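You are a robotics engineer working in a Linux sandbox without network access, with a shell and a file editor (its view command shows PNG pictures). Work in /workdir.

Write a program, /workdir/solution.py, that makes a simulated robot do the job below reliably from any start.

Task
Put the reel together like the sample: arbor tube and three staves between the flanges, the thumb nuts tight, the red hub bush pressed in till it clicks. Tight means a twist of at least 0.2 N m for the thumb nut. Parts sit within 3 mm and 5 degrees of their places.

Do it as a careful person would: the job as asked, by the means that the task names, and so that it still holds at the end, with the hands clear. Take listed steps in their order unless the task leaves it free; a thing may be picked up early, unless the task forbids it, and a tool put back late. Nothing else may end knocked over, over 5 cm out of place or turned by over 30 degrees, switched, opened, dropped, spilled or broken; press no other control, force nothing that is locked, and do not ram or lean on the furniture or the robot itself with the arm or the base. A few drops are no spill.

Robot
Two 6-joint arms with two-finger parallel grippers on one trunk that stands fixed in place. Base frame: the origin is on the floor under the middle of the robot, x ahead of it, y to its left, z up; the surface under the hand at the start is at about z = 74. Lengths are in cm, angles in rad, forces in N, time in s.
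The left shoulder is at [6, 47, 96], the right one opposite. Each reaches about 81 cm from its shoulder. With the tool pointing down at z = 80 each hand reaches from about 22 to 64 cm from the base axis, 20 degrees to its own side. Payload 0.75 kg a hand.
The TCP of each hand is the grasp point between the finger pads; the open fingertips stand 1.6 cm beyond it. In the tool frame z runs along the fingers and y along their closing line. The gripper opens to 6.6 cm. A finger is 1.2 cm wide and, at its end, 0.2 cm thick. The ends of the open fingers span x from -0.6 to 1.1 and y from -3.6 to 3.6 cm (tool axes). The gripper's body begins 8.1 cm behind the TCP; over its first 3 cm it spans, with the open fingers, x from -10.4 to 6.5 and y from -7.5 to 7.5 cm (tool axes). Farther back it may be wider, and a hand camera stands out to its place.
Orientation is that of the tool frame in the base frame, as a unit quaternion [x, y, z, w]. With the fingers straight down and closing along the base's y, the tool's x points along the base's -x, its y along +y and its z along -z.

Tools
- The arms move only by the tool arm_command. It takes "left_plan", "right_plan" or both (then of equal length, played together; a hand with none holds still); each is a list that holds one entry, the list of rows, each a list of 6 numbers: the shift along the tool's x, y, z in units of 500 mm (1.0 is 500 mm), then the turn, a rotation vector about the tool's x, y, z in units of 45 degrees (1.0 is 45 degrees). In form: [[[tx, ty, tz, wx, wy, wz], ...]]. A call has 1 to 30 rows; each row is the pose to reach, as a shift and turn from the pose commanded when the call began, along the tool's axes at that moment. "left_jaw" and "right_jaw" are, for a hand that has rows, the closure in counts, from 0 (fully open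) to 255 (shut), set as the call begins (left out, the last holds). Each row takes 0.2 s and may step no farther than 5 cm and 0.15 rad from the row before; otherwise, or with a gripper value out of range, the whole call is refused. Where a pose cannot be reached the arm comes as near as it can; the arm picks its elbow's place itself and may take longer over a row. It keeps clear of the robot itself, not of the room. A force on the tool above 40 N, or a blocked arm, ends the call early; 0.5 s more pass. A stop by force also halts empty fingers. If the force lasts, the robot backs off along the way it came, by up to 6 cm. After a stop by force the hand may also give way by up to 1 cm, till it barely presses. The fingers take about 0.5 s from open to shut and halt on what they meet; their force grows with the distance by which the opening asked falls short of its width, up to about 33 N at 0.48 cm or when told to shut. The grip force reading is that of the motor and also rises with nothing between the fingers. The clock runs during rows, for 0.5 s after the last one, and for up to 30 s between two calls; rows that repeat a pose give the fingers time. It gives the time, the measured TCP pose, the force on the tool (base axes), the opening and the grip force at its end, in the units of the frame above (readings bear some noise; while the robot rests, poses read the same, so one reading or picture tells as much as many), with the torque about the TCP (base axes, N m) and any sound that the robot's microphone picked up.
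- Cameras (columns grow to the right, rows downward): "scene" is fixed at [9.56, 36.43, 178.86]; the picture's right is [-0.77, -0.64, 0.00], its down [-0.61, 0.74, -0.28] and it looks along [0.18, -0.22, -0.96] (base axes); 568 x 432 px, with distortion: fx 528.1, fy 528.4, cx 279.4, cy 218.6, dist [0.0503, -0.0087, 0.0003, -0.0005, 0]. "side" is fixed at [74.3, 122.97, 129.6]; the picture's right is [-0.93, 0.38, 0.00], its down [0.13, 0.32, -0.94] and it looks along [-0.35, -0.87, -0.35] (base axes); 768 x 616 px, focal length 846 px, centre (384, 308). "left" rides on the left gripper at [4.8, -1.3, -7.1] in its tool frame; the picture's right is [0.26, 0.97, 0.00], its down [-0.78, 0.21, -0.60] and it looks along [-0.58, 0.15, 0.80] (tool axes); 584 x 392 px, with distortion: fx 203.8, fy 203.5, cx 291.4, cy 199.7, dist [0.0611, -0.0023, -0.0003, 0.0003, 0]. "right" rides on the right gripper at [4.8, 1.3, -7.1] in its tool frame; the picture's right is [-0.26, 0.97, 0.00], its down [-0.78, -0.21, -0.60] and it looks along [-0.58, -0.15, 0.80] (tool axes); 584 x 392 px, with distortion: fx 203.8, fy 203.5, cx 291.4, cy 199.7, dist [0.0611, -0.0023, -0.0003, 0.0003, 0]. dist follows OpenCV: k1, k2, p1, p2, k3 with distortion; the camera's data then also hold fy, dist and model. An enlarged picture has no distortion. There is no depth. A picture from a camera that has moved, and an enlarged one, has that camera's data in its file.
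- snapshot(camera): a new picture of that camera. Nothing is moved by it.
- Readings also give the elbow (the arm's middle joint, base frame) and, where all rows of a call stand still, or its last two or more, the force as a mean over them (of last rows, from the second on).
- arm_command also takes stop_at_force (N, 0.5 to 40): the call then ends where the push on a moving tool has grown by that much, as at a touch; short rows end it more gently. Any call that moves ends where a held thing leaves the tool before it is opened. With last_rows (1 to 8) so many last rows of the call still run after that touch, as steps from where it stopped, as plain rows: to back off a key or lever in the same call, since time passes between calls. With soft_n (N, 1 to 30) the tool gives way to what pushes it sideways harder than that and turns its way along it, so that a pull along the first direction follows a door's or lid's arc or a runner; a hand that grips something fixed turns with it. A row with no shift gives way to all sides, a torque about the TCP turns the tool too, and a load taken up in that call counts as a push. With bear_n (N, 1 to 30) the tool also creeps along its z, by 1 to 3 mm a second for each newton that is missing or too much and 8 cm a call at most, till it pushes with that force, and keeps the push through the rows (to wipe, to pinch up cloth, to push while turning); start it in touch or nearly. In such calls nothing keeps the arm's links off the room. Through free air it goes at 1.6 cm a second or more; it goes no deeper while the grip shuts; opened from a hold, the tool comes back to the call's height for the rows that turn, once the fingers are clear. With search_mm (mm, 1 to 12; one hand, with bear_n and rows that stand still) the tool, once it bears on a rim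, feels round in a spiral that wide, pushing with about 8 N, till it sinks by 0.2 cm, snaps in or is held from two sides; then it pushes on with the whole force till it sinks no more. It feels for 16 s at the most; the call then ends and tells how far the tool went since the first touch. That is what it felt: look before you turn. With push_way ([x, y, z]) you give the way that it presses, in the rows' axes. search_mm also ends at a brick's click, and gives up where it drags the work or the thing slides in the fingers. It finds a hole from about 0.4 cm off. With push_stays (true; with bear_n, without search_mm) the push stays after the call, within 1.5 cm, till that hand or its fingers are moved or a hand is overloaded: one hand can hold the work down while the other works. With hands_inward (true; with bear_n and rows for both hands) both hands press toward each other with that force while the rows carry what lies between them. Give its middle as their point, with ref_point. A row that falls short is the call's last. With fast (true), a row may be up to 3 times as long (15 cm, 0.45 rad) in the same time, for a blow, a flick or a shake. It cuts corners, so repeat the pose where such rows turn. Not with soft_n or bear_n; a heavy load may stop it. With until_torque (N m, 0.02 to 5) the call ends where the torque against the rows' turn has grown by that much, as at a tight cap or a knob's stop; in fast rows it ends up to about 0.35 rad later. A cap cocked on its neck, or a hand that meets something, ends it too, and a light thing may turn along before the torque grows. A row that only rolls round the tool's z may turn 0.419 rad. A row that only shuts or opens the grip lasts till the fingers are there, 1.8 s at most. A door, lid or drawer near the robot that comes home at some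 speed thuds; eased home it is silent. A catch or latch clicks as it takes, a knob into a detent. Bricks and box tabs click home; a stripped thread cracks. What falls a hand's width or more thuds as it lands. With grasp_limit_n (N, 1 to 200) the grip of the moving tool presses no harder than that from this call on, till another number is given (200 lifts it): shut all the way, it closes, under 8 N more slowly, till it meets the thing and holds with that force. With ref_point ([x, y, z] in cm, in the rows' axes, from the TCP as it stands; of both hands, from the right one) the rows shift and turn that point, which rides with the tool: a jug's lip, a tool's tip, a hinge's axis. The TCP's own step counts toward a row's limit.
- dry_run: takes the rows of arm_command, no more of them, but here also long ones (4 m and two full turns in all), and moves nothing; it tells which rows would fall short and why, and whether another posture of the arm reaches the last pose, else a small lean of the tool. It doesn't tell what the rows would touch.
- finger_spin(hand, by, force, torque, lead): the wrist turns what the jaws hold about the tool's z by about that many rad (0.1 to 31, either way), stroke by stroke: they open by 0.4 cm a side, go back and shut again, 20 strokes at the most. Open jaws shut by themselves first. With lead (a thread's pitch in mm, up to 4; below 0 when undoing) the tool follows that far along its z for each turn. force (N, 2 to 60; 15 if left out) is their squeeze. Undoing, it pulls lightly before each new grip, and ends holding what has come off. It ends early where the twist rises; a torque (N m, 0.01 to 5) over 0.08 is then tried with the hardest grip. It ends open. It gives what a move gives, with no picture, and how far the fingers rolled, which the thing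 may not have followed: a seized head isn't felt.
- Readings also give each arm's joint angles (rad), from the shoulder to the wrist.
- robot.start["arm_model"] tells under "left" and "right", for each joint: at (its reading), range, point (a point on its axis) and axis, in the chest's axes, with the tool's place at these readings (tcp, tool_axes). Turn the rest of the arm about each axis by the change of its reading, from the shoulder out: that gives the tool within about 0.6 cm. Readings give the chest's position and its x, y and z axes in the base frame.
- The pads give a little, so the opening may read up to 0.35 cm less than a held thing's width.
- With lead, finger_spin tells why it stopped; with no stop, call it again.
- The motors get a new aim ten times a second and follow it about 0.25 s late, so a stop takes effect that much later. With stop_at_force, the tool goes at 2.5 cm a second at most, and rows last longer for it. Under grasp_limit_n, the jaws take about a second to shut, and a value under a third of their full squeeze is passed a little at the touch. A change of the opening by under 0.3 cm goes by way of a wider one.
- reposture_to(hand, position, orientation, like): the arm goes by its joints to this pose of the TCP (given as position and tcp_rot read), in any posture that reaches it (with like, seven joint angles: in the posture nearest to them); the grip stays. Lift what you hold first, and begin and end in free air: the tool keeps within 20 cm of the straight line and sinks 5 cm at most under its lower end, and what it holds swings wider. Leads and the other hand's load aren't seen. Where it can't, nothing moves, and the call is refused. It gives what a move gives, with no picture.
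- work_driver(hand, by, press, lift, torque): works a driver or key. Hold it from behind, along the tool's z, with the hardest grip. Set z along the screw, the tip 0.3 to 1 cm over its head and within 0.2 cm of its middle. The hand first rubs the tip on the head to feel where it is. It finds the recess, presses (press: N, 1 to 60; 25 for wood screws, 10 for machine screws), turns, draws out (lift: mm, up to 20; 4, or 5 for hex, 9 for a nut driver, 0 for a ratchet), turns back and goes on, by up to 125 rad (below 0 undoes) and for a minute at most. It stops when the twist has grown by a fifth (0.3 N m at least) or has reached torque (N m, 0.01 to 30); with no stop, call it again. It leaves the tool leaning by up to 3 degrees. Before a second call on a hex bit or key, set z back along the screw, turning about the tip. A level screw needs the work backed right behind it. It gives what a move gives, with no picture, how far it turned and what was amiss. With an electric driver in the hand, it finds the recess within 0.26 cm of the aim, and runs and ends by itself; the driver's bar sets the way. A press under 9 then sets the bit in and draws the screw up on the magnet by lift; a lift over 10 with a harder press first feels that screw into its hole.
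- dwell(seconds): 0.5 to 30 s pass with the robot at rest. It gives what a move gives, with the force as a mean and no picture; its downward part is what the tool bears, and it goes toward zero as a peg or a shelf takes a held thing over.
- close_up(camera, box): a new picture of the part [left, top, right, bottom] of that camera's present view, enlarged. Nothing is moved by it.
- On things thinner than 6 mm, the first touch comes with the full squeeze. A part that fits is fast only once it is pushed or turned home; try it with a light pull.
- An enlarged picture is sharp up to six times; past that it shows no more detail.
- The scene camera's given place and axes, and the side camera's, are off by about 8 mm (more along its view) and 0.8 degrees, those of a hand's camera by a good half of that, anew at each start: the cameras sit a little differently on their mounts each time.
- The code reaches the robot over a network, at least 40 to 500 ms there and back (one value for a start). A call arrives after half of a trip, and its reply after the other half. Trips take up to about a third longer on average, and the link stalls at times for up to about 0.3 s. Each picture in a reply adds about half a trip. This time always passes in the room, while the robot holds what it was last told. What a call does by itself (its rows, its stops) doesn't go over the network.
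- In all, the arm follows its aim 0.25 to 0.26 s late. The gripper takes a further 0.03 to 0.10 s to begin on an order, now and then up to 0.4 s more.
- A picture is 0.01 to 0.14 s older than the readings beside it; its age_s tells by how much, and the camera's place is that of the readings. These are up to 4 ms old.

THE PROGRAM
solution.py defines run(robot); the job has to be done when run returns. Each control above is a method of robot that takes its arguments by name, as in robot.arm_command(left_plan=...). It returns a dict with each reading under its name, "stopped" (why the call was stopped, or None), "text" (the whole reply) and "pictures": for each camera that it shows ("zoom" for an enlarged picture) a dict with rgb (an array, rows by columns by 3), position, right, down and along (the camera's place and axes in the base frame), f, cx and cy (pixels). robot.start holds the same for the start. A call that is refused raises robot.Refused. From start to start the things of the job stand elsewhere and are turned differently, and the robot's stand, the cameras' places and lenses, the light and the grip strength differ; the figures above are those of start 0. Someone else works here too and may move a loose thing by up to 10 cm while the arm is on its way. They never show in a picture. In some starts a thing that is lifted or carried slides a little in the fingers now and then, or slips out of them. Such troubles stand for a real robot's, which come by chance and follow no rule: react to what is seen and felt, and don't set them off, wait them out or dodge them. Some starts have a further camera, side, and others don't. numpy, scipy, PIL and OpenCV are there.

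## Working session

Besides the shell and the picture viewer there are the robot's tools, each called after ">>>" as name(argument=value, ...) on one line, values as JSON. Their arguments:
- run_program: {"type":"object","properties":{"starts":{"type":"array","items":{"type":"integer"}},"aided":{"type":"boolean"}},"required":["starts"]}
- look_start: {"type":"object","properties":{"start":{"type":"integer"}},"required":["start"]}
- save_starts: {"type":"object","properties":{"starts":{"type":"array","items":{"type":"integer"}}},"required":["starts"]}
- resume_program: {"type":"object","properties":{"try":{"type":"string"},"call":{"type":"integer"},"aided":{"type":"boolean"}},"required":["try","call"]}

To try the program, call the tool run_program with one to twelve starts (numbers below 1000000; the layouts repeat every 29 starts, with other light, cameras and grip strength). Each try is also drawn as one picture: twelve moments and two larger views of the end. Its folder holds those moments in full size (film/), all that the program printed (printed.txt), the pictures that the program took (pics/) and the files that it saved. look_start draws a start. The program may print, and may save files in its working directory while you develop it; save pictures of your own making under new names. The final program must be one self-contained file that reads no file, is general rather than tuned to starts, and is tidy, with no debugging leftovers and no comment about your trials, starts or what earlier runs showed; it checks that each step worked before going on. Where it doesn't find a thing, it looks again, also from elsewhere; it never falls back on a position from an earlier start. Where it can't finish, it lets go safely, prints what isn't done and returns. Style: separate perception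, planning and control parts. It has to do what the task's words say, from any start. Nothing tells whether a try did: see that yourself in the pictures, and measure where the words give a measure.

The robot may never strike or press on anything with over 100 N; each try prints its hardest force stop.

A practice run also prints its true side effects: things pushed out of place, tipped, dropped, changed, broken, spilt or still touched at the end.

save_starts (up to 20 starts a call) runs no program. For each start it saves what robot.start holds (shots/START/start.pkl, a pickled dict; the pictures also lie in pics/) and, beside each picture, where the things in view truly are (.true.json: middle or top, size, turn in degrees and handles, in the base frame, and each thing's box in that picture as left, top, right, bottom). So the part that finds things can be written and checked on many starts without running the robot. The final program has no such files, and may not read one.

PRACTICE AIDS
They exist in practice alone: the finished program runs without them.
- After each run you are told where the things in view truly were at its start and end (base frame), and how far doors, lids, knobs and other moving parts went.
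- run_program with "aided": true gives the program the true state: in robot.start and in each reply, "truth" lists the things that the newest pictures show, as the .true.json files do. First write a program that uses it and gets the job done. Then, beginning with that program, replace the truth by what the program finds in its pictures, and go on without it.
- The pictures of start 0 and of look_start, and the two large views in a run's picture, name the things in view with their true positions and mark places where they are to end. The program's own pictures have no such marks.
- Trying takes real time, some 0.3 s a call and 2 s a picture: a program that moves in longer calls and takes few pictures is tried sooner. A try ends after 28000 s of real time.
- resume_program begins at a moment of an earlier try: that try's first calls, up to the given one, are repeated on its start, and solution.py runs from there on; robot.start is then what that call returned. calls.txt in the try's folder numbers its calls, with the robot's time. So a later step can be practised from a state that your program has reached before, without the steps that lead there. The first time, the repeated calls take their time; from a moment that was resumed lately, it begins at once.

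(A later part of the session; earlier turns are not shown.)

View /workdir/view/a.png

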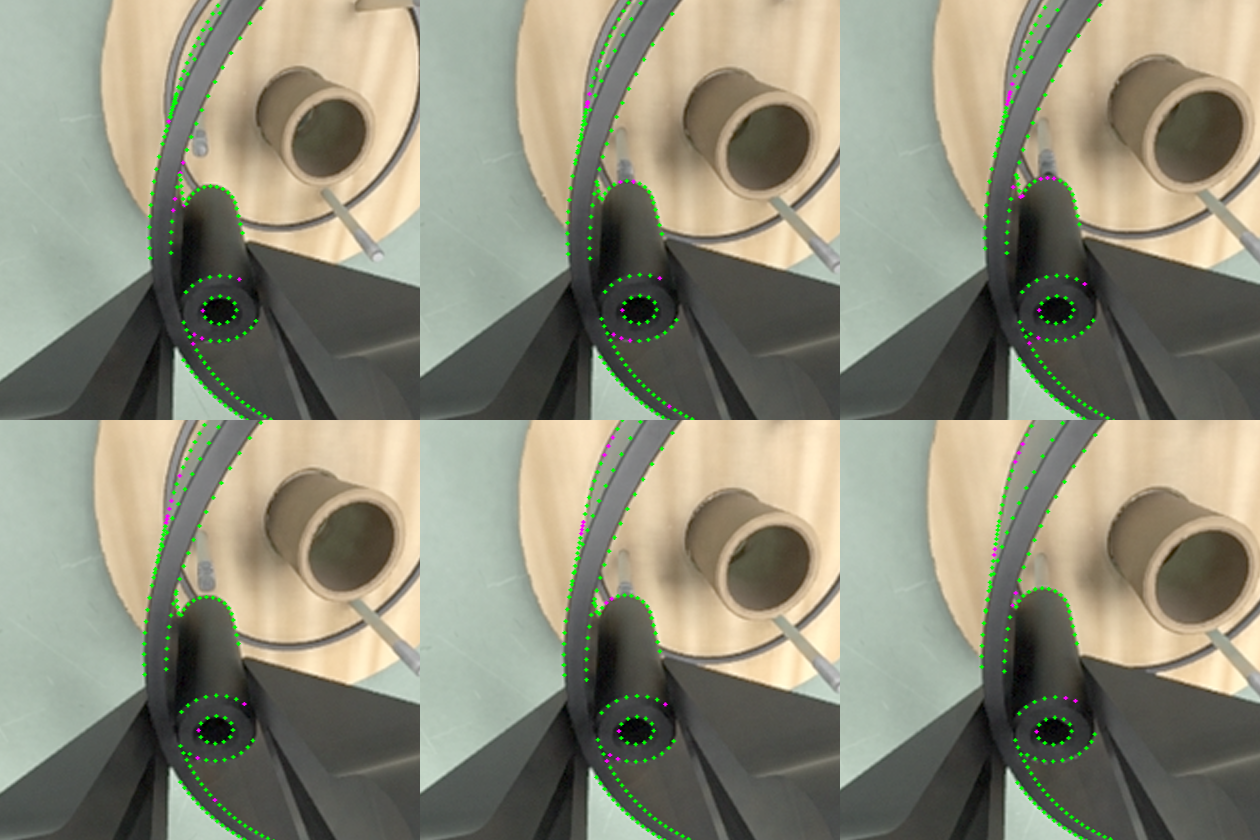

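```bash
cd /workdir && ls && wc -l src/*.py dev/*.py && cat src/a_geometry.py src/b_shapes.py
```

```text
L
V
build.py
dev
mont.py
pics
runs
shots
solution.py
src
start0
sub.py
truth.txt
truthlist.py
view
    99 src/a_geometry.py
   188 src/b_shapes.py
   307 src/c_fitting.py
   155 src/d_hand.py
   156 src/e_finding.py
   188 src/f_sight.py
   148 src/g_planning.py
   150 src/h_arm.py
   192 src/i_job.py
     8 dev/an1.py
    18 dev/an2.py
    18 dev/an4.py
    16 dev/an5.py
    16 dev/an6.py
    15 dev/an7.py
    32 dev/cam1.py
    31 dev/cam2.py
    19 dev/col1.py
    14 dev/col2.py
    18 dev/det1.py
    60 dev/devkit.py
    69 dev/exp1.py
    64 dev/exp2.py
    41 dev/exp3.py
    27 dev/exp4.py
    12 dev/exp5.py
    34 dev/exp_base.py
     7 dev/fin0.py
    45 dev/fin1.py
    12 dev/fin2.py
    25 dev/geo1.py
    26 dev/kin0.py
     6 dev/logs.py
     5 dev/m1.py
    30 dev/off.py
   145 dev/old_arm.py
    22 dev/reach.py
     5 dev/t1.py
    12 dev/t2.py
    40 dev/viz.py
  2475 total
"""Assembles the cable reel: tube, staves, upper flange, thumb nuts and hub bush.

Lengths are in cm, angles in rad, forces in N.  A pose is a 4 x 4 matrix.
"""
import itertools
import math
from collections import namedtuple

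import cv2
import numpy as np
from scipy.optimize import least_squares
from scipy.spatial.transform import Rotation

# ======================================================================
# Geometry
# ======================================================================

UP = np.array([0.0, 0.0, 1.0])
THIRD = 2 * math.pi / 3


def rot(vector):
    return cv2.Rodrigues(np.asarray(vector, float))[0]


def rotvec(matrix):
    return Rotation.from_matrix(matrix[:3, :3]).as_rotvec()


def pose(position=(0, 0, 0), rotation=None):
    result = np.eye(4)
    result[:3, 3] = position
    if rotation is not None:
        result[:3, :3] = rotation
    return result


def upright(x, y, z, yaw=0.0):
    return pose((x, y, z), rot(UP * yaw))


def inv(frame):
    return pose(-frame[:3, :3].T @ frame[:3, 3], frame[:3, :3].T)


def apply(frame, points):
    return np.asarray(points, float) @ frame[:3, :3].T + frame[:3, 3]


def shifted(frame, shift):
    return pose(frame[:3, 3] + shift, frame[:3, :3])


def raised(frame, height):
    return shifted(frame, UP * height)


def gap(goal, now):
    """Shift and turn, in base axes, that lead from one pose to another."""
    return np.r_[goal[:3, 3] - now[:3, 3], rotvec(goal[:3, :3] @ now[:3, :3].T)]


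def between(start, end, share):
    step = gap(end, start) * share
    return pose(start[:3, 3] + step[:3], rot(step[3:]) @ start[:3, :3])


def squared_up(matrix):
    left, _, right = np.linalg.svd(matrix)
    return left @ right


def norm(vector):
    return float(np.linalg.norm(vector))


def unit(vectors):
    vectors = np.asarray(vectors, float)
    return vectors / np.maximum(np.linalg.norm(vectors, axis=-1, keepdims=True), 1e-12)


def wrap(angle, period=2 * math.pi):
    return (angle + period / 2) % period - period / 2


def heading(angle):
    return np.array([math.cos(angle), math.sin(angle), 0.0])


def bearing(vector):
    return math.atan2(vector[1], vector[0])


def yaw_of(frame):
    return bearing(frame[:3, 0])


def tilt_of(frame):
    return math.acos(np.clip(frame[2, 2], -1, 1))
from a_geometry import *
# ======================================================================
# Shapes of the parts
# ======================================================================


class Lathe:
    """A solid of revolution about a vertical axis, or a sector of one.

    The profile lists (radius, height, crease) counter-clockwise; crease is the weight of the
    corner as an edge where both its faces are seen.
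    """

    def __init__(self, material, profile, at=(0, 0), half_span=None, weight=1.0):
        self.material, self.half_span, self.weight = material, half_span, weight
        self.at = np.array([at[0], at[1], 0.0])
        profile = np.array(profile, float)
        self.corners, self.crease = profile[:, :2], profile[:, 2]
        self.sides = np.roll(self.corners, -1, 0) - self.corners
        self.normals = unit(self.sides[:, ::-1] * [1, -1])

    def edges(self, eye, spacing):
        """Rows of point, tangent, outward direction, weight, is-outline and corner number."""
        eye = eye - self.at
        rows = self._circles(eye, spacing) + self._uprights(eye, spacing)
        rows = np.concatenate(rows) if rows else np.zeros((0, 12))
        rows[:, :3] += self.at
        rows[:, 9] *= self.weight
        return rows

    def _circles(self, eye, spacing):
        rows = []
        half = self.half_span or math.pi
        for i, (radius, height) in enumerate(self.corners):
            if radius == 0:
                continue
            count = int(np.clip(2 * half * radius / spacing, 12, 260))
            angle = ((np.arange(count) + 0.5) / count * 2 - 1) * half
            out = np.c_[np.cos(angle), np.sin(angle), np.zeros(count)]
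            sight = np.c_[out @ eye - radius, np.full(count, eye[2] - height)]
            before, after = self.normals[i - 1], self.normals[i]
            seen_before, seen_after = sight @ before > 0, sight @ after > 0
            convex = before[0] * after[1] - before[1] * after[0] > 0
            outline = (seen_before != seen_after) & convex
            weight = np.where(outline, 1.0, self.crease[i] * (seen_before & seen_after))
            away = unit(before + after)
            rows.append(np.c_[out * radius + UP * height, np.cross(UP, out), out * away[0] + UP * away[1],
                              weight, outline, np.full(count, i)][weight > 0])
        return rows

    def _uprights(self, eye, spacing):
        rows = []
        distance = math.hypot(eye[0], eye[1])
        for i, ((radius, height), (step, rise)) in enumerate(zip(self.corners, self.sides)):
            if step != 0 or radius == 0:
                continue
            lines = []
            if rise > 0 and distance > radius:
                for sign in (-1, 1):
                    angle = wrap(bearing(eye) + sign * math.acos(radius / distance))
                    if abs(angle) < (self.half_span or 4):
                        lines.append((heading(angle), heading(angle)))
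            for sign in (-1, 1) if self.half_span else ():
                out = heading(sign * self.half_span)
                face, end = out * np.sign(rise), np.cross(UP, out) * sign
                sight = eye - out * radius
                if (sight @ face > 0) != (sight @ end > 0):
                    lines.append((out, unit(face + end)))
            steep = distance / max(norm(eye - UP * height), 1e-6)
            count = int(np.clip(abs(rise) * steep / spacing, 1, 40))
            for out, away in lines:
                points = out * radius + np.outer(height + rise * (np.arange(count) + 0.5) / count, UP)
                rows.append(np.c_[points, np.tile(np.r_[UP, away, 1, 1, 100 + i], (count, 1))])
        return rows

    def hides(self, eye, points):
        """Tells for each point whether this solid lies between it and the eye."""
        start, ray = points - self.at, eye - points
        flat = np.maximum((ray[:, :2] ** 2).sum(1), 1e-9)
        lean = (start[:, :2] * ray[:, :2]).sum(1)
        off = (start[:, :2] ** 2).sum(1)
        nearest = np.clip(-lean / flat, 0, 1)
        close = off + 2 * lean * nearest + flat * nearest ** 2 < self.corners[:, 0].max() ** 2
        hidden = np.zeros(len(points), bool)
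        if not close.any():
            return hidden
        start, ray = start[close], ray[close]
        flat, lean, off = flat[close, None], lean[close, None], off[close, None]
        (r0, z0), (dr, dz) = self.corners.T, self.sides.T
        base, slope = r0 * dz + dr * (start[:, 2:] - z0), dr * ray[:, 2:]
        a, b, c = flat * dz ** 2 - slope ** 2, lean * dz ** 2 - base * slope, off * dz ** 2 - base ** 2
        with np.errstate(invalid="ignore", divide="ignore"):
            root = np.sqrt(np.where(dz == 0, 0, b * b - a * c))
            for t in ((-b + root) / a, (-b - root) / a):
                x, y, z = (start[:, k:k + 1] + t * ray[:, k:k + 1] for k in range(3))
                share = np.where(dz == 0, (np.hypot(x, y) - r0) / dr, (z - z0) / dz)
                hit = (t > 0) & (t < 1) & (share >= 0) & (share <= 1)
                if self.half_span:
                    hit &= np.abs(np.arctan2(y, x)) < self.half_span
                hidden[close] |= hit.any(1)
        return hidden

    def distance(self, points):
        """How far points lie outside the ring, or sector of a ring, that bounds this solid."""
        points = points - self.at
        radius, past = np.hypot(points[:, 0], points[:, 1]), 0.0
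        if self.half_span:
            past = np.maximum(np.abs(np.arctan2(points[:, 1], points[:, 0])) - self.half_span, 0)
        section = np.c_[radius * np.cos(past), points[:, 2]]
        outside = section - np.clip(section, self.corners.min(0), self.corners.max(0))
        return np.sqrt((outside ** 2).sum(1) + (radius * np.sin(past)) ** 2)


class Shape:
    """A rigid part.  Its period is the turn about z that leaves it the same (0 for any turn)."""

    def __init__(self, name, solids, radius, height, period):
        self.name, self.solids, self.radius, self.height, self.period = name, solids, radius, height, period
        self.middle = UP * solids[0].corners[:, 1].max() / 2
        self.material = solids[0].material
        self.hull = np.array([solid.at + heading(angle) * r + UP * z for solid in solids for r, z in solid.corners
                              for angle in np.linspace(-1, 1, 17) * (solid.half_span or math.pi)])

    def edges(self, eye, spacing):
        rows = [solid.edges(eye, spacing) for solid in self.solids]
        return np.concatenate([np.c_[part, np.full(len(part), MATERIALS.index(solid.material)), np.full(len(part), i)]
                               for i, (solid, part) in enumerate(zip(self.solids, rows))])

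    def hides(self, eye, points):
        return np.any([solid.hides(eye, points) for solid in self.solids], axis=0)

    def distance(self, points):
        return np.min([solid.distance(points) for solid in self.solids], axis=0)


class Hole(Lathe):
    """The rim of a hole in a plate: it gives edges but hides nothing."""

    def __init__(self, radius, height, at):
        super().__init__("wood", [(radius, height, 1), (radius, height - 0.01, 0), (0, height - 0.01, 0)], at)
        self.normals = np.array([[-1.0, 0], [0, -1], [0, 1]])

    def edges(self, eye, spacing):
        rows = super().edges(eye, spacing / 2)
        return rows[rows[:, 11] == 0]

    def hides(self, eye, points):
        return np.zeros(len(points), bool)


def sleeve(inner, outer, low, high, chamfer, crease=0.5):
    c = chamfer
    return [(inner + c, low, crease), (outer - c, low, 0), (outer, low + c, crease), (outer, high - c, crease),
            (outer - c, high, 0), (inner + c, high, 0), (inner, high - c, crease), (inner, low + c, 0)]


MATERIALS = ("wood", "black", "steel", "card", "brass", "red")
BLACK = MATERIALS.index("black")
TABLE = 74.0
PLATE = 0.9
ROD_CIRCLE = 5.0
ROD_TOP = 9.2
RECESS_FLOOR = 0.5
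RODS = [heading(k * THIRD) * ROD_CIRCLE for k in range(3)]
ON_PLATE = PLATE + 0.015

LOWER = Shape("lower flange", [
    Lathe("wood", [(1.2, 0, 0), (9.9, 0, 0), (10, 0.08, 0), (10, 0.8, 0.5), (9.9, PLATE, 0), (1.95, PLATE, 0.5),
                   (1.95, RECESS_FLOOR, 0), (1.3, RECESS_FLOOR, 0), (1.2, 0.4, 0.5)]),
    Lathe("black", [(6.33, ON_PLATE, 0), (6.73, ON_PLATE, 0), (6.73, 1.18, 0), (6.33, 1.18, 0)]),
    *[Lathe("steel", [(0, ON_PLATE, 0), (0.28, ON_PLATE, 0), (0.28, 9.1, 0), (0.19, ROD_TOP, 0.5), (0, ROD_TOP, 0)], rod)
      for rod in RODS]], 10.0, ROD_TOP, THIRD)
UPPER = Shape("upper flange", [
    Lathe("wood", [(1.9, 0, 0), (10, 0, 0), (10, PLATE, 0.7), (1.9, PLATE, 0)]),
    Lathe("steel", [(1.55, ON_PLATE, 0), (2.25, ON_PLATE, 0), (2.25, 2.4, 0.5), (2.15, 2.5, 0), (1.65, 2.5, 0),
                    (1.55, 2.4, 0.5)]),
    *[Hole(0.37, PLATE, rod) for rod in RODS]], 10.0, 2.5, THIRD)
TUBE = Shape("arbor tube", [Lathe("card", sleeve(1.45, 1.8, 0, 7.3, 0.1))], 1.8, 7.3, 0)
STAVE = Shape("stave", [
    Lathe("black", [(5.8, 0.01, 0), (6.2, 0.01, 0), (6.2, 5.99, 0.7), (5.8, 5.99, 0.7)], (-ROD_CIRCLE, 0),
          math.radians(58.5)),
    Lathe("black", sleeve(0.36, 0.85, 0, 6, 0.15))], 5.7, 6.0, 2 * math.pi)
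NUT = Shape("thumb nut", [
    Lathe("brass", [(0.43, 0, 0), (0.7, 0, 0), (0.8, 0.1, 0), (0.8, 1.2, 0), (1.17, 1.2, 0), (1.275, 1.28, 0),
                    (1.275, 2.4, 0.5), (1.18, 2.5, 0), (0.43, 2.5, 0.5), (0.33, 2.4, 0), (0.33, 0.1, 0)])], 1.3, 2.5, 0)
BUSH = Shape("hub bush", [
    Lathe("red", [(1.2, 0, 0), (1.4, 0, 0), (1.5, 0.1, 0), (1.5, 1.4, 0), (2.15, 1.4, 0), (2.15, 2.3, 0.5),
                  (2.05, 2.4, 0), (1.3, 2.4, 0), (1.2, 2.3, 0.5)])], 2.15, 2.4, 0)
```

```bash
cd /workdir && cat src/c_fitting.py src/d_hand.py
```

```text
from b_shapes import *
# ======================================================================
# Perception: fitting shapes to the edges in pictures
# ======================================================================


class Picture:
    """An undistorted picture with its lens data and the camera pose that came with it."""

    def __init__(self, data):
        self.rgb = np.ascontiguousarray(data["rgb"], np.uint8)
        self.f = float(data["f"])
        self.centre = np.array([data["cx"], data["cy"]], float) - 0.5
        self.size = np.array(self.rgb.shape[1::-1])
        self.given = pose(data["position"], squared_up(np.c_[data["right"], data["down"], data["along"]]))
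        self.pose = self.given
        self.tones = cv2.GaussianBlur(np.log(self.rgb.astype(np.float32) + 40), (0, 0), 0.8)
        self.covered = np.zeros(self.rgb.shape[:2], bool)
        self._edge_maps = None

    def project(self, points):
        return points[..., :2] / np.maximum(points[..., 2:], 0.05) * self.f + self.centre

    def rays(self, pixels):
        flat = (np.asarray(pixels, float) - self.centre) / self.f
        return np.concatenate([flat, np.ones_like(flat[..., :1])], -1)

    def pixels_of(self, points):
        return self.project(apply(inv(self.pose), points))

    def pixels_per_cm(self, point):
        return self.f / max(apply(inv(self.pose), point)[2], 3.0)

    def point_at(self, pixel, height):
        ray = self.pose[:3, :3] @ self.rays(pixel)
        return self.pose[:3, 3] + ray * (height - self.pose[2, 3]) / min(ray[2], -0.01)

    def shows(self, pixels, margin=3):
        inside = np.all((pixels >= margin) & (pixels <= self.size - 1 - margin), axis=-1)
        column, row = np.clip(np.rint(pixels), 0, self.size - 1).astype(int).T
        return inside & ~self.covered[row, column]

    def sample(self, pixels):
        return cv2.remap(self.tones, pixels.astype(np.float32), None, cv2.INTER_LINEAR, borderMode=cv2.BORDER_REPLICATE)

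    def edge_maps(self, pad=120):
        """Padded half-size maps of nearness to an edge, one for each of twelve directions."""
        if self._edge_maps is None:
            right, down = (cv2.Sobel(self.tones, -1, *order) / 8 for order in ((1, 0), (0, 1)))
            steps = [contrast(right * math.cos(k * math.pi / 12) + down * math.sin(k * math.pi / 12)) for k in range(12)]
            self._edge_maps = []
            for k in range(12):
                size = np.maximum(steps[k] - 1.5 * steps[k - 6] - 0.012, 0) * ~self.covered
                near = cv2.GaussianBlur(cv2.dilate(size / (size + 0.04), np.ones((3, 3))), (0, 0), 1.5)
                self._edge_maps.append(np.pad(near[::2, ::2], pad))
        return self._edge_maps, pad


class Unknown:
    """A pose to be estimated, with the spread of its guess along and about its own axes."""

    def __init__(self, guess, shift=0.0, turn=0.0, covariance=0.0):
        self.guess, self.value = guess.copy(), guess.copy()
        self.covariance = np.diag(np.r_[np.ones(3) * shift, np.ones(3) * turn] ** 2 + 1e-10) + covariance
        self.stiffness = np.linalg.inv(self.covariance)
        self.free = self.covariance.max() > 1e-9

    def change(self):
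        change = inv(self.guess) @ self.value
        return np.r_[change[:3, 3], rotvec(change)]

    def doubt(self):
        return np.sqrt(np.diag(self.covariance))


def chained(chain):
    result = np.eye(4)
    for link in chain:
        result = result @ link.value
    return result


class Sighting:
    """One shape in one picture.  Camera and shape are placed by chains of poses from a common frame."""

    CANDIDATES = 4

    def __init__(self, picture, camera, shape, place, used=True):
        self.picture, self.camera, self.shape, self.place, self.used = picture, camera, shape, place, used
        self.edges = np.zeros((0, 14))
        self.miss = np.zeros(0)

    def in_camera(self):
        return inv(chained(self.camera)) @ chained(self.place)

    def trace(self, others, pitch=5.0, margin=3):
        """Samples the edges that the camera should see."""
        frame = self.in_camera()
        eye = inv(frame)[:3, 3]
        edges = self.shape.edges(eye, pitch * norm(eye - self.shape.middle) / self.picture.f)
        points = apply(frame, edges[:, :3] + 0.012 * edges[:, 6:9])
        keep = (points[:, 2] > 0.5) & self.picture.shows(self.picture.project(points), margin)
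        edges, points = edges[keep], points[keep]
        for other in others:
            if other.picture is self.picture and len(edges):
                back = inv(other.in_camera())
                keep = ~other.shape.hides(back[:3, 3], apply(back, points))
                edges, points = edges[keep], points[keep]
        self.edges = edges
        self.pixels, self.across = self.outline(frame)

    def outline(self, frame):
        """Pixels of the sampled edges, and their normals pointing out of the shape."""
        pixels, ahead, outside = (self.picture.project(apply(frame, self.edges[:, :3] + step))
                                  for step in (0, 0.01 * self.edges[:, 3:6], 0.01 * self.edges[:, 6:9]))
        across = unit((ahead - pixels)[:, ::-1] * [1, -1])
        return pixels, across * np.where(((outside - pixels) * across).sum(1) < 0, -1, 1)[:, None]

    def search(self, reach):
        """Finds the strongest steps in tone across each sampled edge."""
        offsets = np.arange(-reach - 2, reach + 2.01, 1.0)
        line = self.pixels[:, None] + offsets[:, None] * self.across[:, None]
        along = 1.5 * self.across[:, None, ::-1] * [1, -1]
        left, middle, right = (self.picture.sample(line + k * along) for k in (-1, 0, 1))
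        tones = (left + middle + right) / 3
        step = (tones[:, 2:] - tones[:, :-2]) / 2
        size = contrast(step)
        sideways = contrast((right - left)[:, 1:-1] / 3)
        low, peak, high = size[:, :-2], size[:, 1:-1], size[:, 2:]
        found = (peak > low) & (peak >= high) & (peak > 0.018) & (peak > 1.5 * sideways[:, 1:-1])
        worth = found * peak / (peak + 0.06) * self.plausible(step[:, 1:-1])
        where = offsets[2:-2] + 0.5 * (high - low) / np.maximum(2 * peak - low - high, 1e-6) * found
        best = np.argsort(-worth, axis=1)[:, :self.CANDIDATES]
        self.worth = np.take_along_axis(worth, best, 1)
        self.where = np.take_along_axis(where, best, 1)

    def plausible(self, step):
        """Weighs steps by whether they go the way they should where the material ends."""
        expected = LEAVING[self.edges[:, 12].astype(int)] * self.edges[:, 10:11]
        return np.where((step * expected[:, None]).sum(2) < -0.004, 0.15, 1.0)

    def match(self, scale):
        """Residuals in pixels and weights of the candidates that suit the present poses best."""
        moved = ((self.picture.project(apply(self.in_camera(), self.edges[:, :3])) - self.pixels) * self.across).sum(1)
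        miss = self.where - moved[:, None]
        weight = self.worth / (1 + (miss / scale) ** 2) ** 2
        best = weight.argmax(1)[:, None]
        self.weight = np.take_along_axis(weight, best, 1)[:, 0] * self.edges[:, 9]
        self.miss = np.where(self.weight > 0, np.take_along_axis(miss, best, 1)[:, 0], 99.0)

    def slopes(self):
        """For each free pose in the chains: how the edges move across themselves as it changes."""
        points = apply(self.in_camera(), self.edges[:, :3])
        pull = np.c_[self.across, -(self.across * points[:, :2]).sum(1) / points[:, 2]] * self.picture.f / points[:, 2:]
        for sign, chain in ((-1, self.camera), (1, self.place)):
            for i, link in enumerate(chain):
                if link.free:
                    back = inv(chained(chain[:i + 1])) @ chained(self.camera)
                    local = pull @ back[:3, :3].T
                    yield link, sign * np.c_[local, np.cross(apply(back, points), local)]

    def tolerance(self):
        """How far, in pixels, a true edge may lie from the model's."""
        return 0.9 + 0.02 * self.picture.f / norm(apply(self.in_camera(), self.shape.middle))

    def agreement(self):
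        """The share of the expected edges that the picture bears out."""
        if len(self.miss) < 8:
            return 0.0
        return float(np.average(np.abs(self.miss) < 1.3 * self.tolerance(), weights=self.edges[:, 9]))


LEAVING = np.array([{"wood": (-1, 0.5, 0.5), "black": (0.3, 0.3, 0.3), "red": (-1, 1, 0)}.get(name, (0, 0, 0))
                    for name in MATERIALS])


def contrast(step):
    """Size of a step in log tones; a change of hue counts for more than one of brightness."""
    grey = step.mean(-1)
    return np.sqrt(grey ** 2 + 2.5 * ((step - grey[..., None]) ** 2).sum(-1))


def free_links(sightings):
    return list({id(link): link for s in sightings for link in s.camera + s.place if link.free}.values())


def traced(sightings, pitch=4.0):
    """Those of the sightings that are to be fitted and have edges in view."""
    for sighting in sightings:
        sighting.miss = np.zeros(0)
        if sighting.used:
            sighting.trace(sightings, pitch)
    return [sighting for sighting in sightings if sighting.used and len(sighting.edges)]


def improve(active, links, slack):
    """One robust Gauss-Newton step on the free poses."""
    slot = {id(link): slice(6 * i, 6 * i + 6) for i, link in enumerate(links)}
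    matrix, vector = np.zeros((6 * len(links),) * 2), np.zeros(6 * len(links))
    for sighting in active:
        scale = max(slack, sighting.tolerance())
        sighting.match(scale)
        rows = np.zeros((len(sighting.edges), len(vector)))
        for link, slope in sighting.slopes():
            rows[:, slot[id(link)]] += slope
        weighted = rows.T * sighting.weight / scale ** 2
        matrix += weighted @ rows
        vector += weighted @ sighting.miss
    for link in links:
        own = slot[id(link)]
        matrix[own, own] += link.stiffness
        vector[own] -= link.stiffness @ link.change()
    covariance = np.linalg.inv(matrix)
    change = covariance @ vector
    for link in links:
        own = slot[id(link)]
        link.value = link.value @ pose(change[own][:3], rot(change[own][3:]))
        link.covariance = covariance[own, own]


def fit(sightings, reaches=(10, 5, 3)):
    """Moves the free poses till the shapes' edges lie on those in the pictures."""
    links = free_links(sightings)
    for reach in reaches:
        active = traced(sightings)
        for sighting in active:
            sighting.search(int(reach + sighting.tolerance()))
        for share in (0.6, 0.45, 0.3, 0.22, 0.15) if links else ():
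            improve(active, links, share * reach)
        for sighting in active:
            sighting.match(sighting.tolerance())


def support(sightings):
    """The share of all the sightings' edges that the pictures bear out."""
    counts = np.array([len(sighting.miss) for sighting in sightings])
    return float(counts @ [sighting.agreement() for sighting in sightings] / (counts.sum() + 10))


def best_shifts(active, radius, count):
    """Scores and pixel shifts at which the traced edges of one picture meet the most edges."""
    maps, pad = active[0].picture.edge_maps()
    pixels, across = (np.concatenate([getattr(s, name) for s in active]) for name in ("pixels", "across"))
    weights = np.concatenate([s.edges[:, 9] for s in active])
    directions = np.rint(np.arctan2(across[:, 1], across[:, 0]) / math.pi * len(maps)).astype(int) % len(maps)
    half = int(min(radius / 2, pad - 1))
    score = np.zeros((2 * half + 1,) * 2, np.float32)
    for (column, row), direction, weight in zip(np.rint(pixels / 2).astype(int) + pad, directions, weights):
        score += np.float32(weight) * maps[direction][row - half:row + half + 1, column - half:column + half + 1]
    score /= weights.sum() + 5
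    found = []
    for _ in range(count):
        row, column = np.unravel_index(score.argmax(), score.shape)
        found.append((float(score[row, column]), 2.0 * np.array([column - half, row - half])))
        score[max(row - 3, 0):row + 4, max(column - 3, 0):column + 4] = -1
    return found


def slide(active, links, shift):
    """Changes the free poses so that the traced edges move by a shift in pixels."""
    for sighting in active:
        sighting.where, sighting.worth = (sighting.across @ shift)[:, None], np.ones((len(sighting.edges), 1))
    for slack in (max(norm(shift), 4), max(norm(shift) / 3, 4), 4):
        improve(active, links, slack)


def merit(sightings):
    """A finer measure than support, to choose among rival fits."""
    active = [sighting for sighting in sightings if len(sighting.miss)]
    return sum(s.weight.sum() for s in active) / (sum(s.edges[:, 9].sum() for s in active) + 20)


def seek(sightings, link, radius, turns=((0, 0, 0),), reaches=(10, 6, 3), starts=3):
    """Fits sightings in one picture from a rough guess of one pose.

    Each turn of that pose is tried at all shifts within a radius in pixels, and the best are fitted.
    """
    links = free_links(sightings)

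    def state():
        return [each.value for each in links]

    def restore(values):
        for each, value in zip(links, values):
            each.value = value

    trials, first, middle = [], state(), link.value
    for turn in turns:
        link.value = middle @ pose(rotation=rot(turn))
        active = traced(sightings)
        if active:
            trials += [(score, shift, state()) for score, shift in best_shifts(active, radius, 2)]
    fits = []
    for _, shift, values in sorted(trials, key=lambda trial: -trial[0])[:starts] + [(0, np.zeros(2), first)]:
        restore(values)
        slide(traced(sightings), links, shift)
        fit(sightings, reaches)
        fits.append((merit(sightings), state()))
    restore(max(fits, key=lambda result: result[0])[1])
    fit(sightings, (3,))
    return support(sightings)


def fan(axis, extent, step):
    """Turns about an axis, either way."""
    count = round(extent / step)
    return [np.asarray(axis) * step * k for k in range(-count, count + 1)]
from c_fitting import *
# ======================================================================
# Model of the arms and hands
# ======================================================================

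JOINTS = [0, 1, 3, 4, 5, 6]
FULL_OPENING = 6.6
REACH_MARGIN = 1.3
POINTING_DOWN = np.diag([-1.0, 1.0, -1.0])
PINCH = np.array([0.3, 0.0, 1.3])

# One finger in the tool frame, with y counted from its pad.
FINGER_OUTLINE = np.array([(1.23, 1.1, -0.5), (0.81, 0.156, 1.62), (0.825, 0, 1.575), (-0.16, 0, 1.55), (-2.19, 0.57, -4)])
FINGER_WEDGE = np.array([(0.82, 0, 1.58), (0.82, 0.16, 1.58), (-0.17, 0, 1.58), (-0.17, 0.16, 1.58),
                         (2, 0.6, -4.5), (2, 2.85, -4.5), (-2.4, 0.6, -4.5), (-2.4, 2.85, -4.5)])
FINGER_ROOT = np.array([(x, y, z) for y in (0.55, 2.95) for x, z in
                        ((1.6, -3), (2.35, -3.9), (2.75, -4.4), (2.85, -5), (2.5, -6.4), (-2.4, -4.5), (-3.4, -7.3), (-3, -9.5))])
HAND_BODY = np.array([(x, y, -8.1) for x in np.linspace(-10.4, 6.5, 8) for y in np.linspace(-7.5, 7.5, 7)]
                     + [(x, y, z) for x, z in ((4, -6.3), (6, -7), (-14, -11)) for y in (-2.5, 0, 2.5)])


class Trouble(Exception):
    """A step did not work out."""


def both_fingers(points, opening):
    return [(points + [0, opening / 2, 0]) * [1, side, 1] for side in (1, -1)]


def hand_points(opening):
    """Points on the outside of the hand, in the tool frame."""
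    tip, base = FINGER_WEDGE[:4], FINGER_WEDGE[4:]
    corners = np.concatenate([tip + (base - tip) * share for share in np.linspace(0, 1, 9)])
    finger = np.r_[corners, (corners[1::4] + corners[3::4]) / 2, FINGER_ROOT]
    return np.concatenate(both_fingers(finger, opening) + [HAND_BODY])


def tool_pose(point, azimuth, lean=0.0, held_at=PINCH):
    """The tool over a point, with its camera facing the azimuth and its fingers leaning that way."""
    turn = rot(UP * azimuth) @ rot((0, -lean, 0)) @ POINTING_DOWN
    return pose(point - turn @ held_at, turn)


def azimuth_of(tool):
    return bearing(np.cross(tool[:3, 1], UP))


class Fingers:
    """The outline of both fingers as their own camera sees it."""

    middle = np.zeros(3)

    def __init__(self, opening):
        self.outlines = both_fingers(FINGER_OUTLINE, opening)

    def edges(self, eye, spacing):
        rows = []
        for outline in self.outlines:
            for start, end in zip(outline, outline[1:]):
                away = unit(np.cross(end - start, start - eye))
                away *= np.sign(away @ (start - outline.mean(0)))
                count = int(norm(np.cross(end - start, unit(start - eye))) / spacing)
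                rows += [np.r_[start + (end - start) * (k + 0.5) / count, unit(end - start), away, 1, 1, 0, BLACK, 0]
                         for k in range(count)]
        return np.array(rows)

    def hides(self, eye, points):
        return np.zeros(len(points), bool)


class Linkage:
    """Kinematics of one arm: the model that the robot gives, with offsets of its joints and its base."""

    def __init__(self, model, chest):
        self.at, self.limits = np.array(model["at"])[JOINTS], np.array(model["range"])[JOINTS]
        self.points = apply(chest, np.array(model["point"])[JOINTS])
        self.axes = unit(np.array(model["axis"])[JOINTS] @ chest[:3, :3].T)
        self.tool = chest @ pose(model["tcp"], squared_up(np.array(model["tool_axes"]).T))
        self.offsets, self.base = np.zeros(6), np.zeros(3)
        self.shoulder = self.points[1]
        self.stretch = norm(self.points[2] - self.points[1]) + norm(self.points[4] - self.points[2])
        self.hand_length = norm(self.tool[:3, 3] - self.points[4])

    def frames(self, joints):
        """The tool's pose, and a point on and the direction of each joint's axis."""
        turn, shift = np.eye(3), self.base
        points, axes = np.empty((6, 3)), np.empty((6, 3))
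        for i, angle in enumerate(joints + self.offsets - self.at):
            points[i], axes[i] = turn @ self.points[i] + shift, turn @ self.axes[i]
            turn = turn @ rot(self.axes[i] * angle)
            shift = points[i] - turn @ self.points[i]
        return pose(shift, turn) @ self.tool, points, axes

    def forward(self, joints):
        return self.frames(joints)[0]

    def jacobian(self, joints, point=(0, 0, 0)):
        tool, points, axes = self.frames(joints)
        return tool, np.r_[np.cross(axes, apply(tool, point) - points).T, axes.T]

    def to_wrist(self, tool):
        return tool[:3, 3] - self.hand_length * tool[:3, 2] - self.shoulder - self.base

    def slack(self, tool):
        """How much farther the wrist could well be from the shoulder."""
        return self.stretch - REACH_MARGIN - norm(self.to_wrist(tool))

    def drawn_in(self, tool):
        """The pose, moved level toward the shoulder as far as is needed to reach it."""
        wrist = self.to_wrist(tool)
        allowed = math.sqrt((self.stretch - REACH_MARGIN + 0.4) ** 2 - wrist[2] ** 2)
        return shifted(tool, -heading(bearing(wrist)) * max(norm(wrist[:2]) - allowed, 0))

    def rough_posture(self, tool):
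        wrist = self.to_wrist(tool)
        waist = bearing(wrist)
        elbow = 2 * math.acos(min(norm(wrist) / self.stretch, 1)) + 0.2
        shoulder = math.atan2(norm(wrist[:2]), wrist[2]) - elbow / 2
        pitch = math.pi - math.atan2(tool[:3, 2] @ heading(waist), -tool[2, 2]) - shoulder - elbow
        mirror = np.sign(self.axes[0, 2])
        return np.array([mirror * waist, shoulder, elbow, 0, pitch, mirror * wrap(waist - azimuth_of(tool))])

    def inverse(self, goal, seed=None):
        joints = self.rough_posture(goal) if seed is None else seed.copy()
        for _ in range(40):
            tool, jacobian = self.jacobian(joints)
            step = np.linalg.solve(jacobian.T @ jacobian + 1e-6 * np.eye(6), jacobian.T @ gap(goal, tool))
            joints += step * min(1, 0.3 / max(np.abs(step).max(), 1e-9))
            if np.abs(step).max() < 1e-3:
                if self.allows(joints, 0.03):
                    return joints
                break
        raise Trouble("a pose is out of reach")

    def allows(self, joints, margin):
        return bool(np.all((joints > self.limits[:, 0] + margin) & (joints < self.limits[:, 1] - margin)))

    def reaches(self, tool):
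        """Tells whether a pose can be taken with room to spare."""
        if self.slack(tool) < 0:
            return False
        try:
            joints = self.inverse(tool)
        except Trouble:
            return False
        folded = norm(self.to_wrist(tool)) < 36 and abs(joints[5]) > 1.9
        return self.allows(joints, 0.2) and joints[4] > 0.35 and not folded

    def burden(self, joints):
        """Rough torques on the joints in N m: from the arm's own weight, and from 1 N at the tool."""
        tool, points, axes = self.frames(joints)
        places = np.array([(points[1] + points[2]) / 2, points[2], points[3], points[4], points[5], tool[:3, 3]])
        levers = ((places[None] - points[:, None]) * np.cross(axes, UP)[:, None]).sum(2) / 100
        carried = np.arange(5) >= np.array([0, 0, 2, 4, 4, 5])[:, None]
        return (levers[:, :5] * carried) @ [4, 6, 4, 2, 7], levers[:, 5]
```

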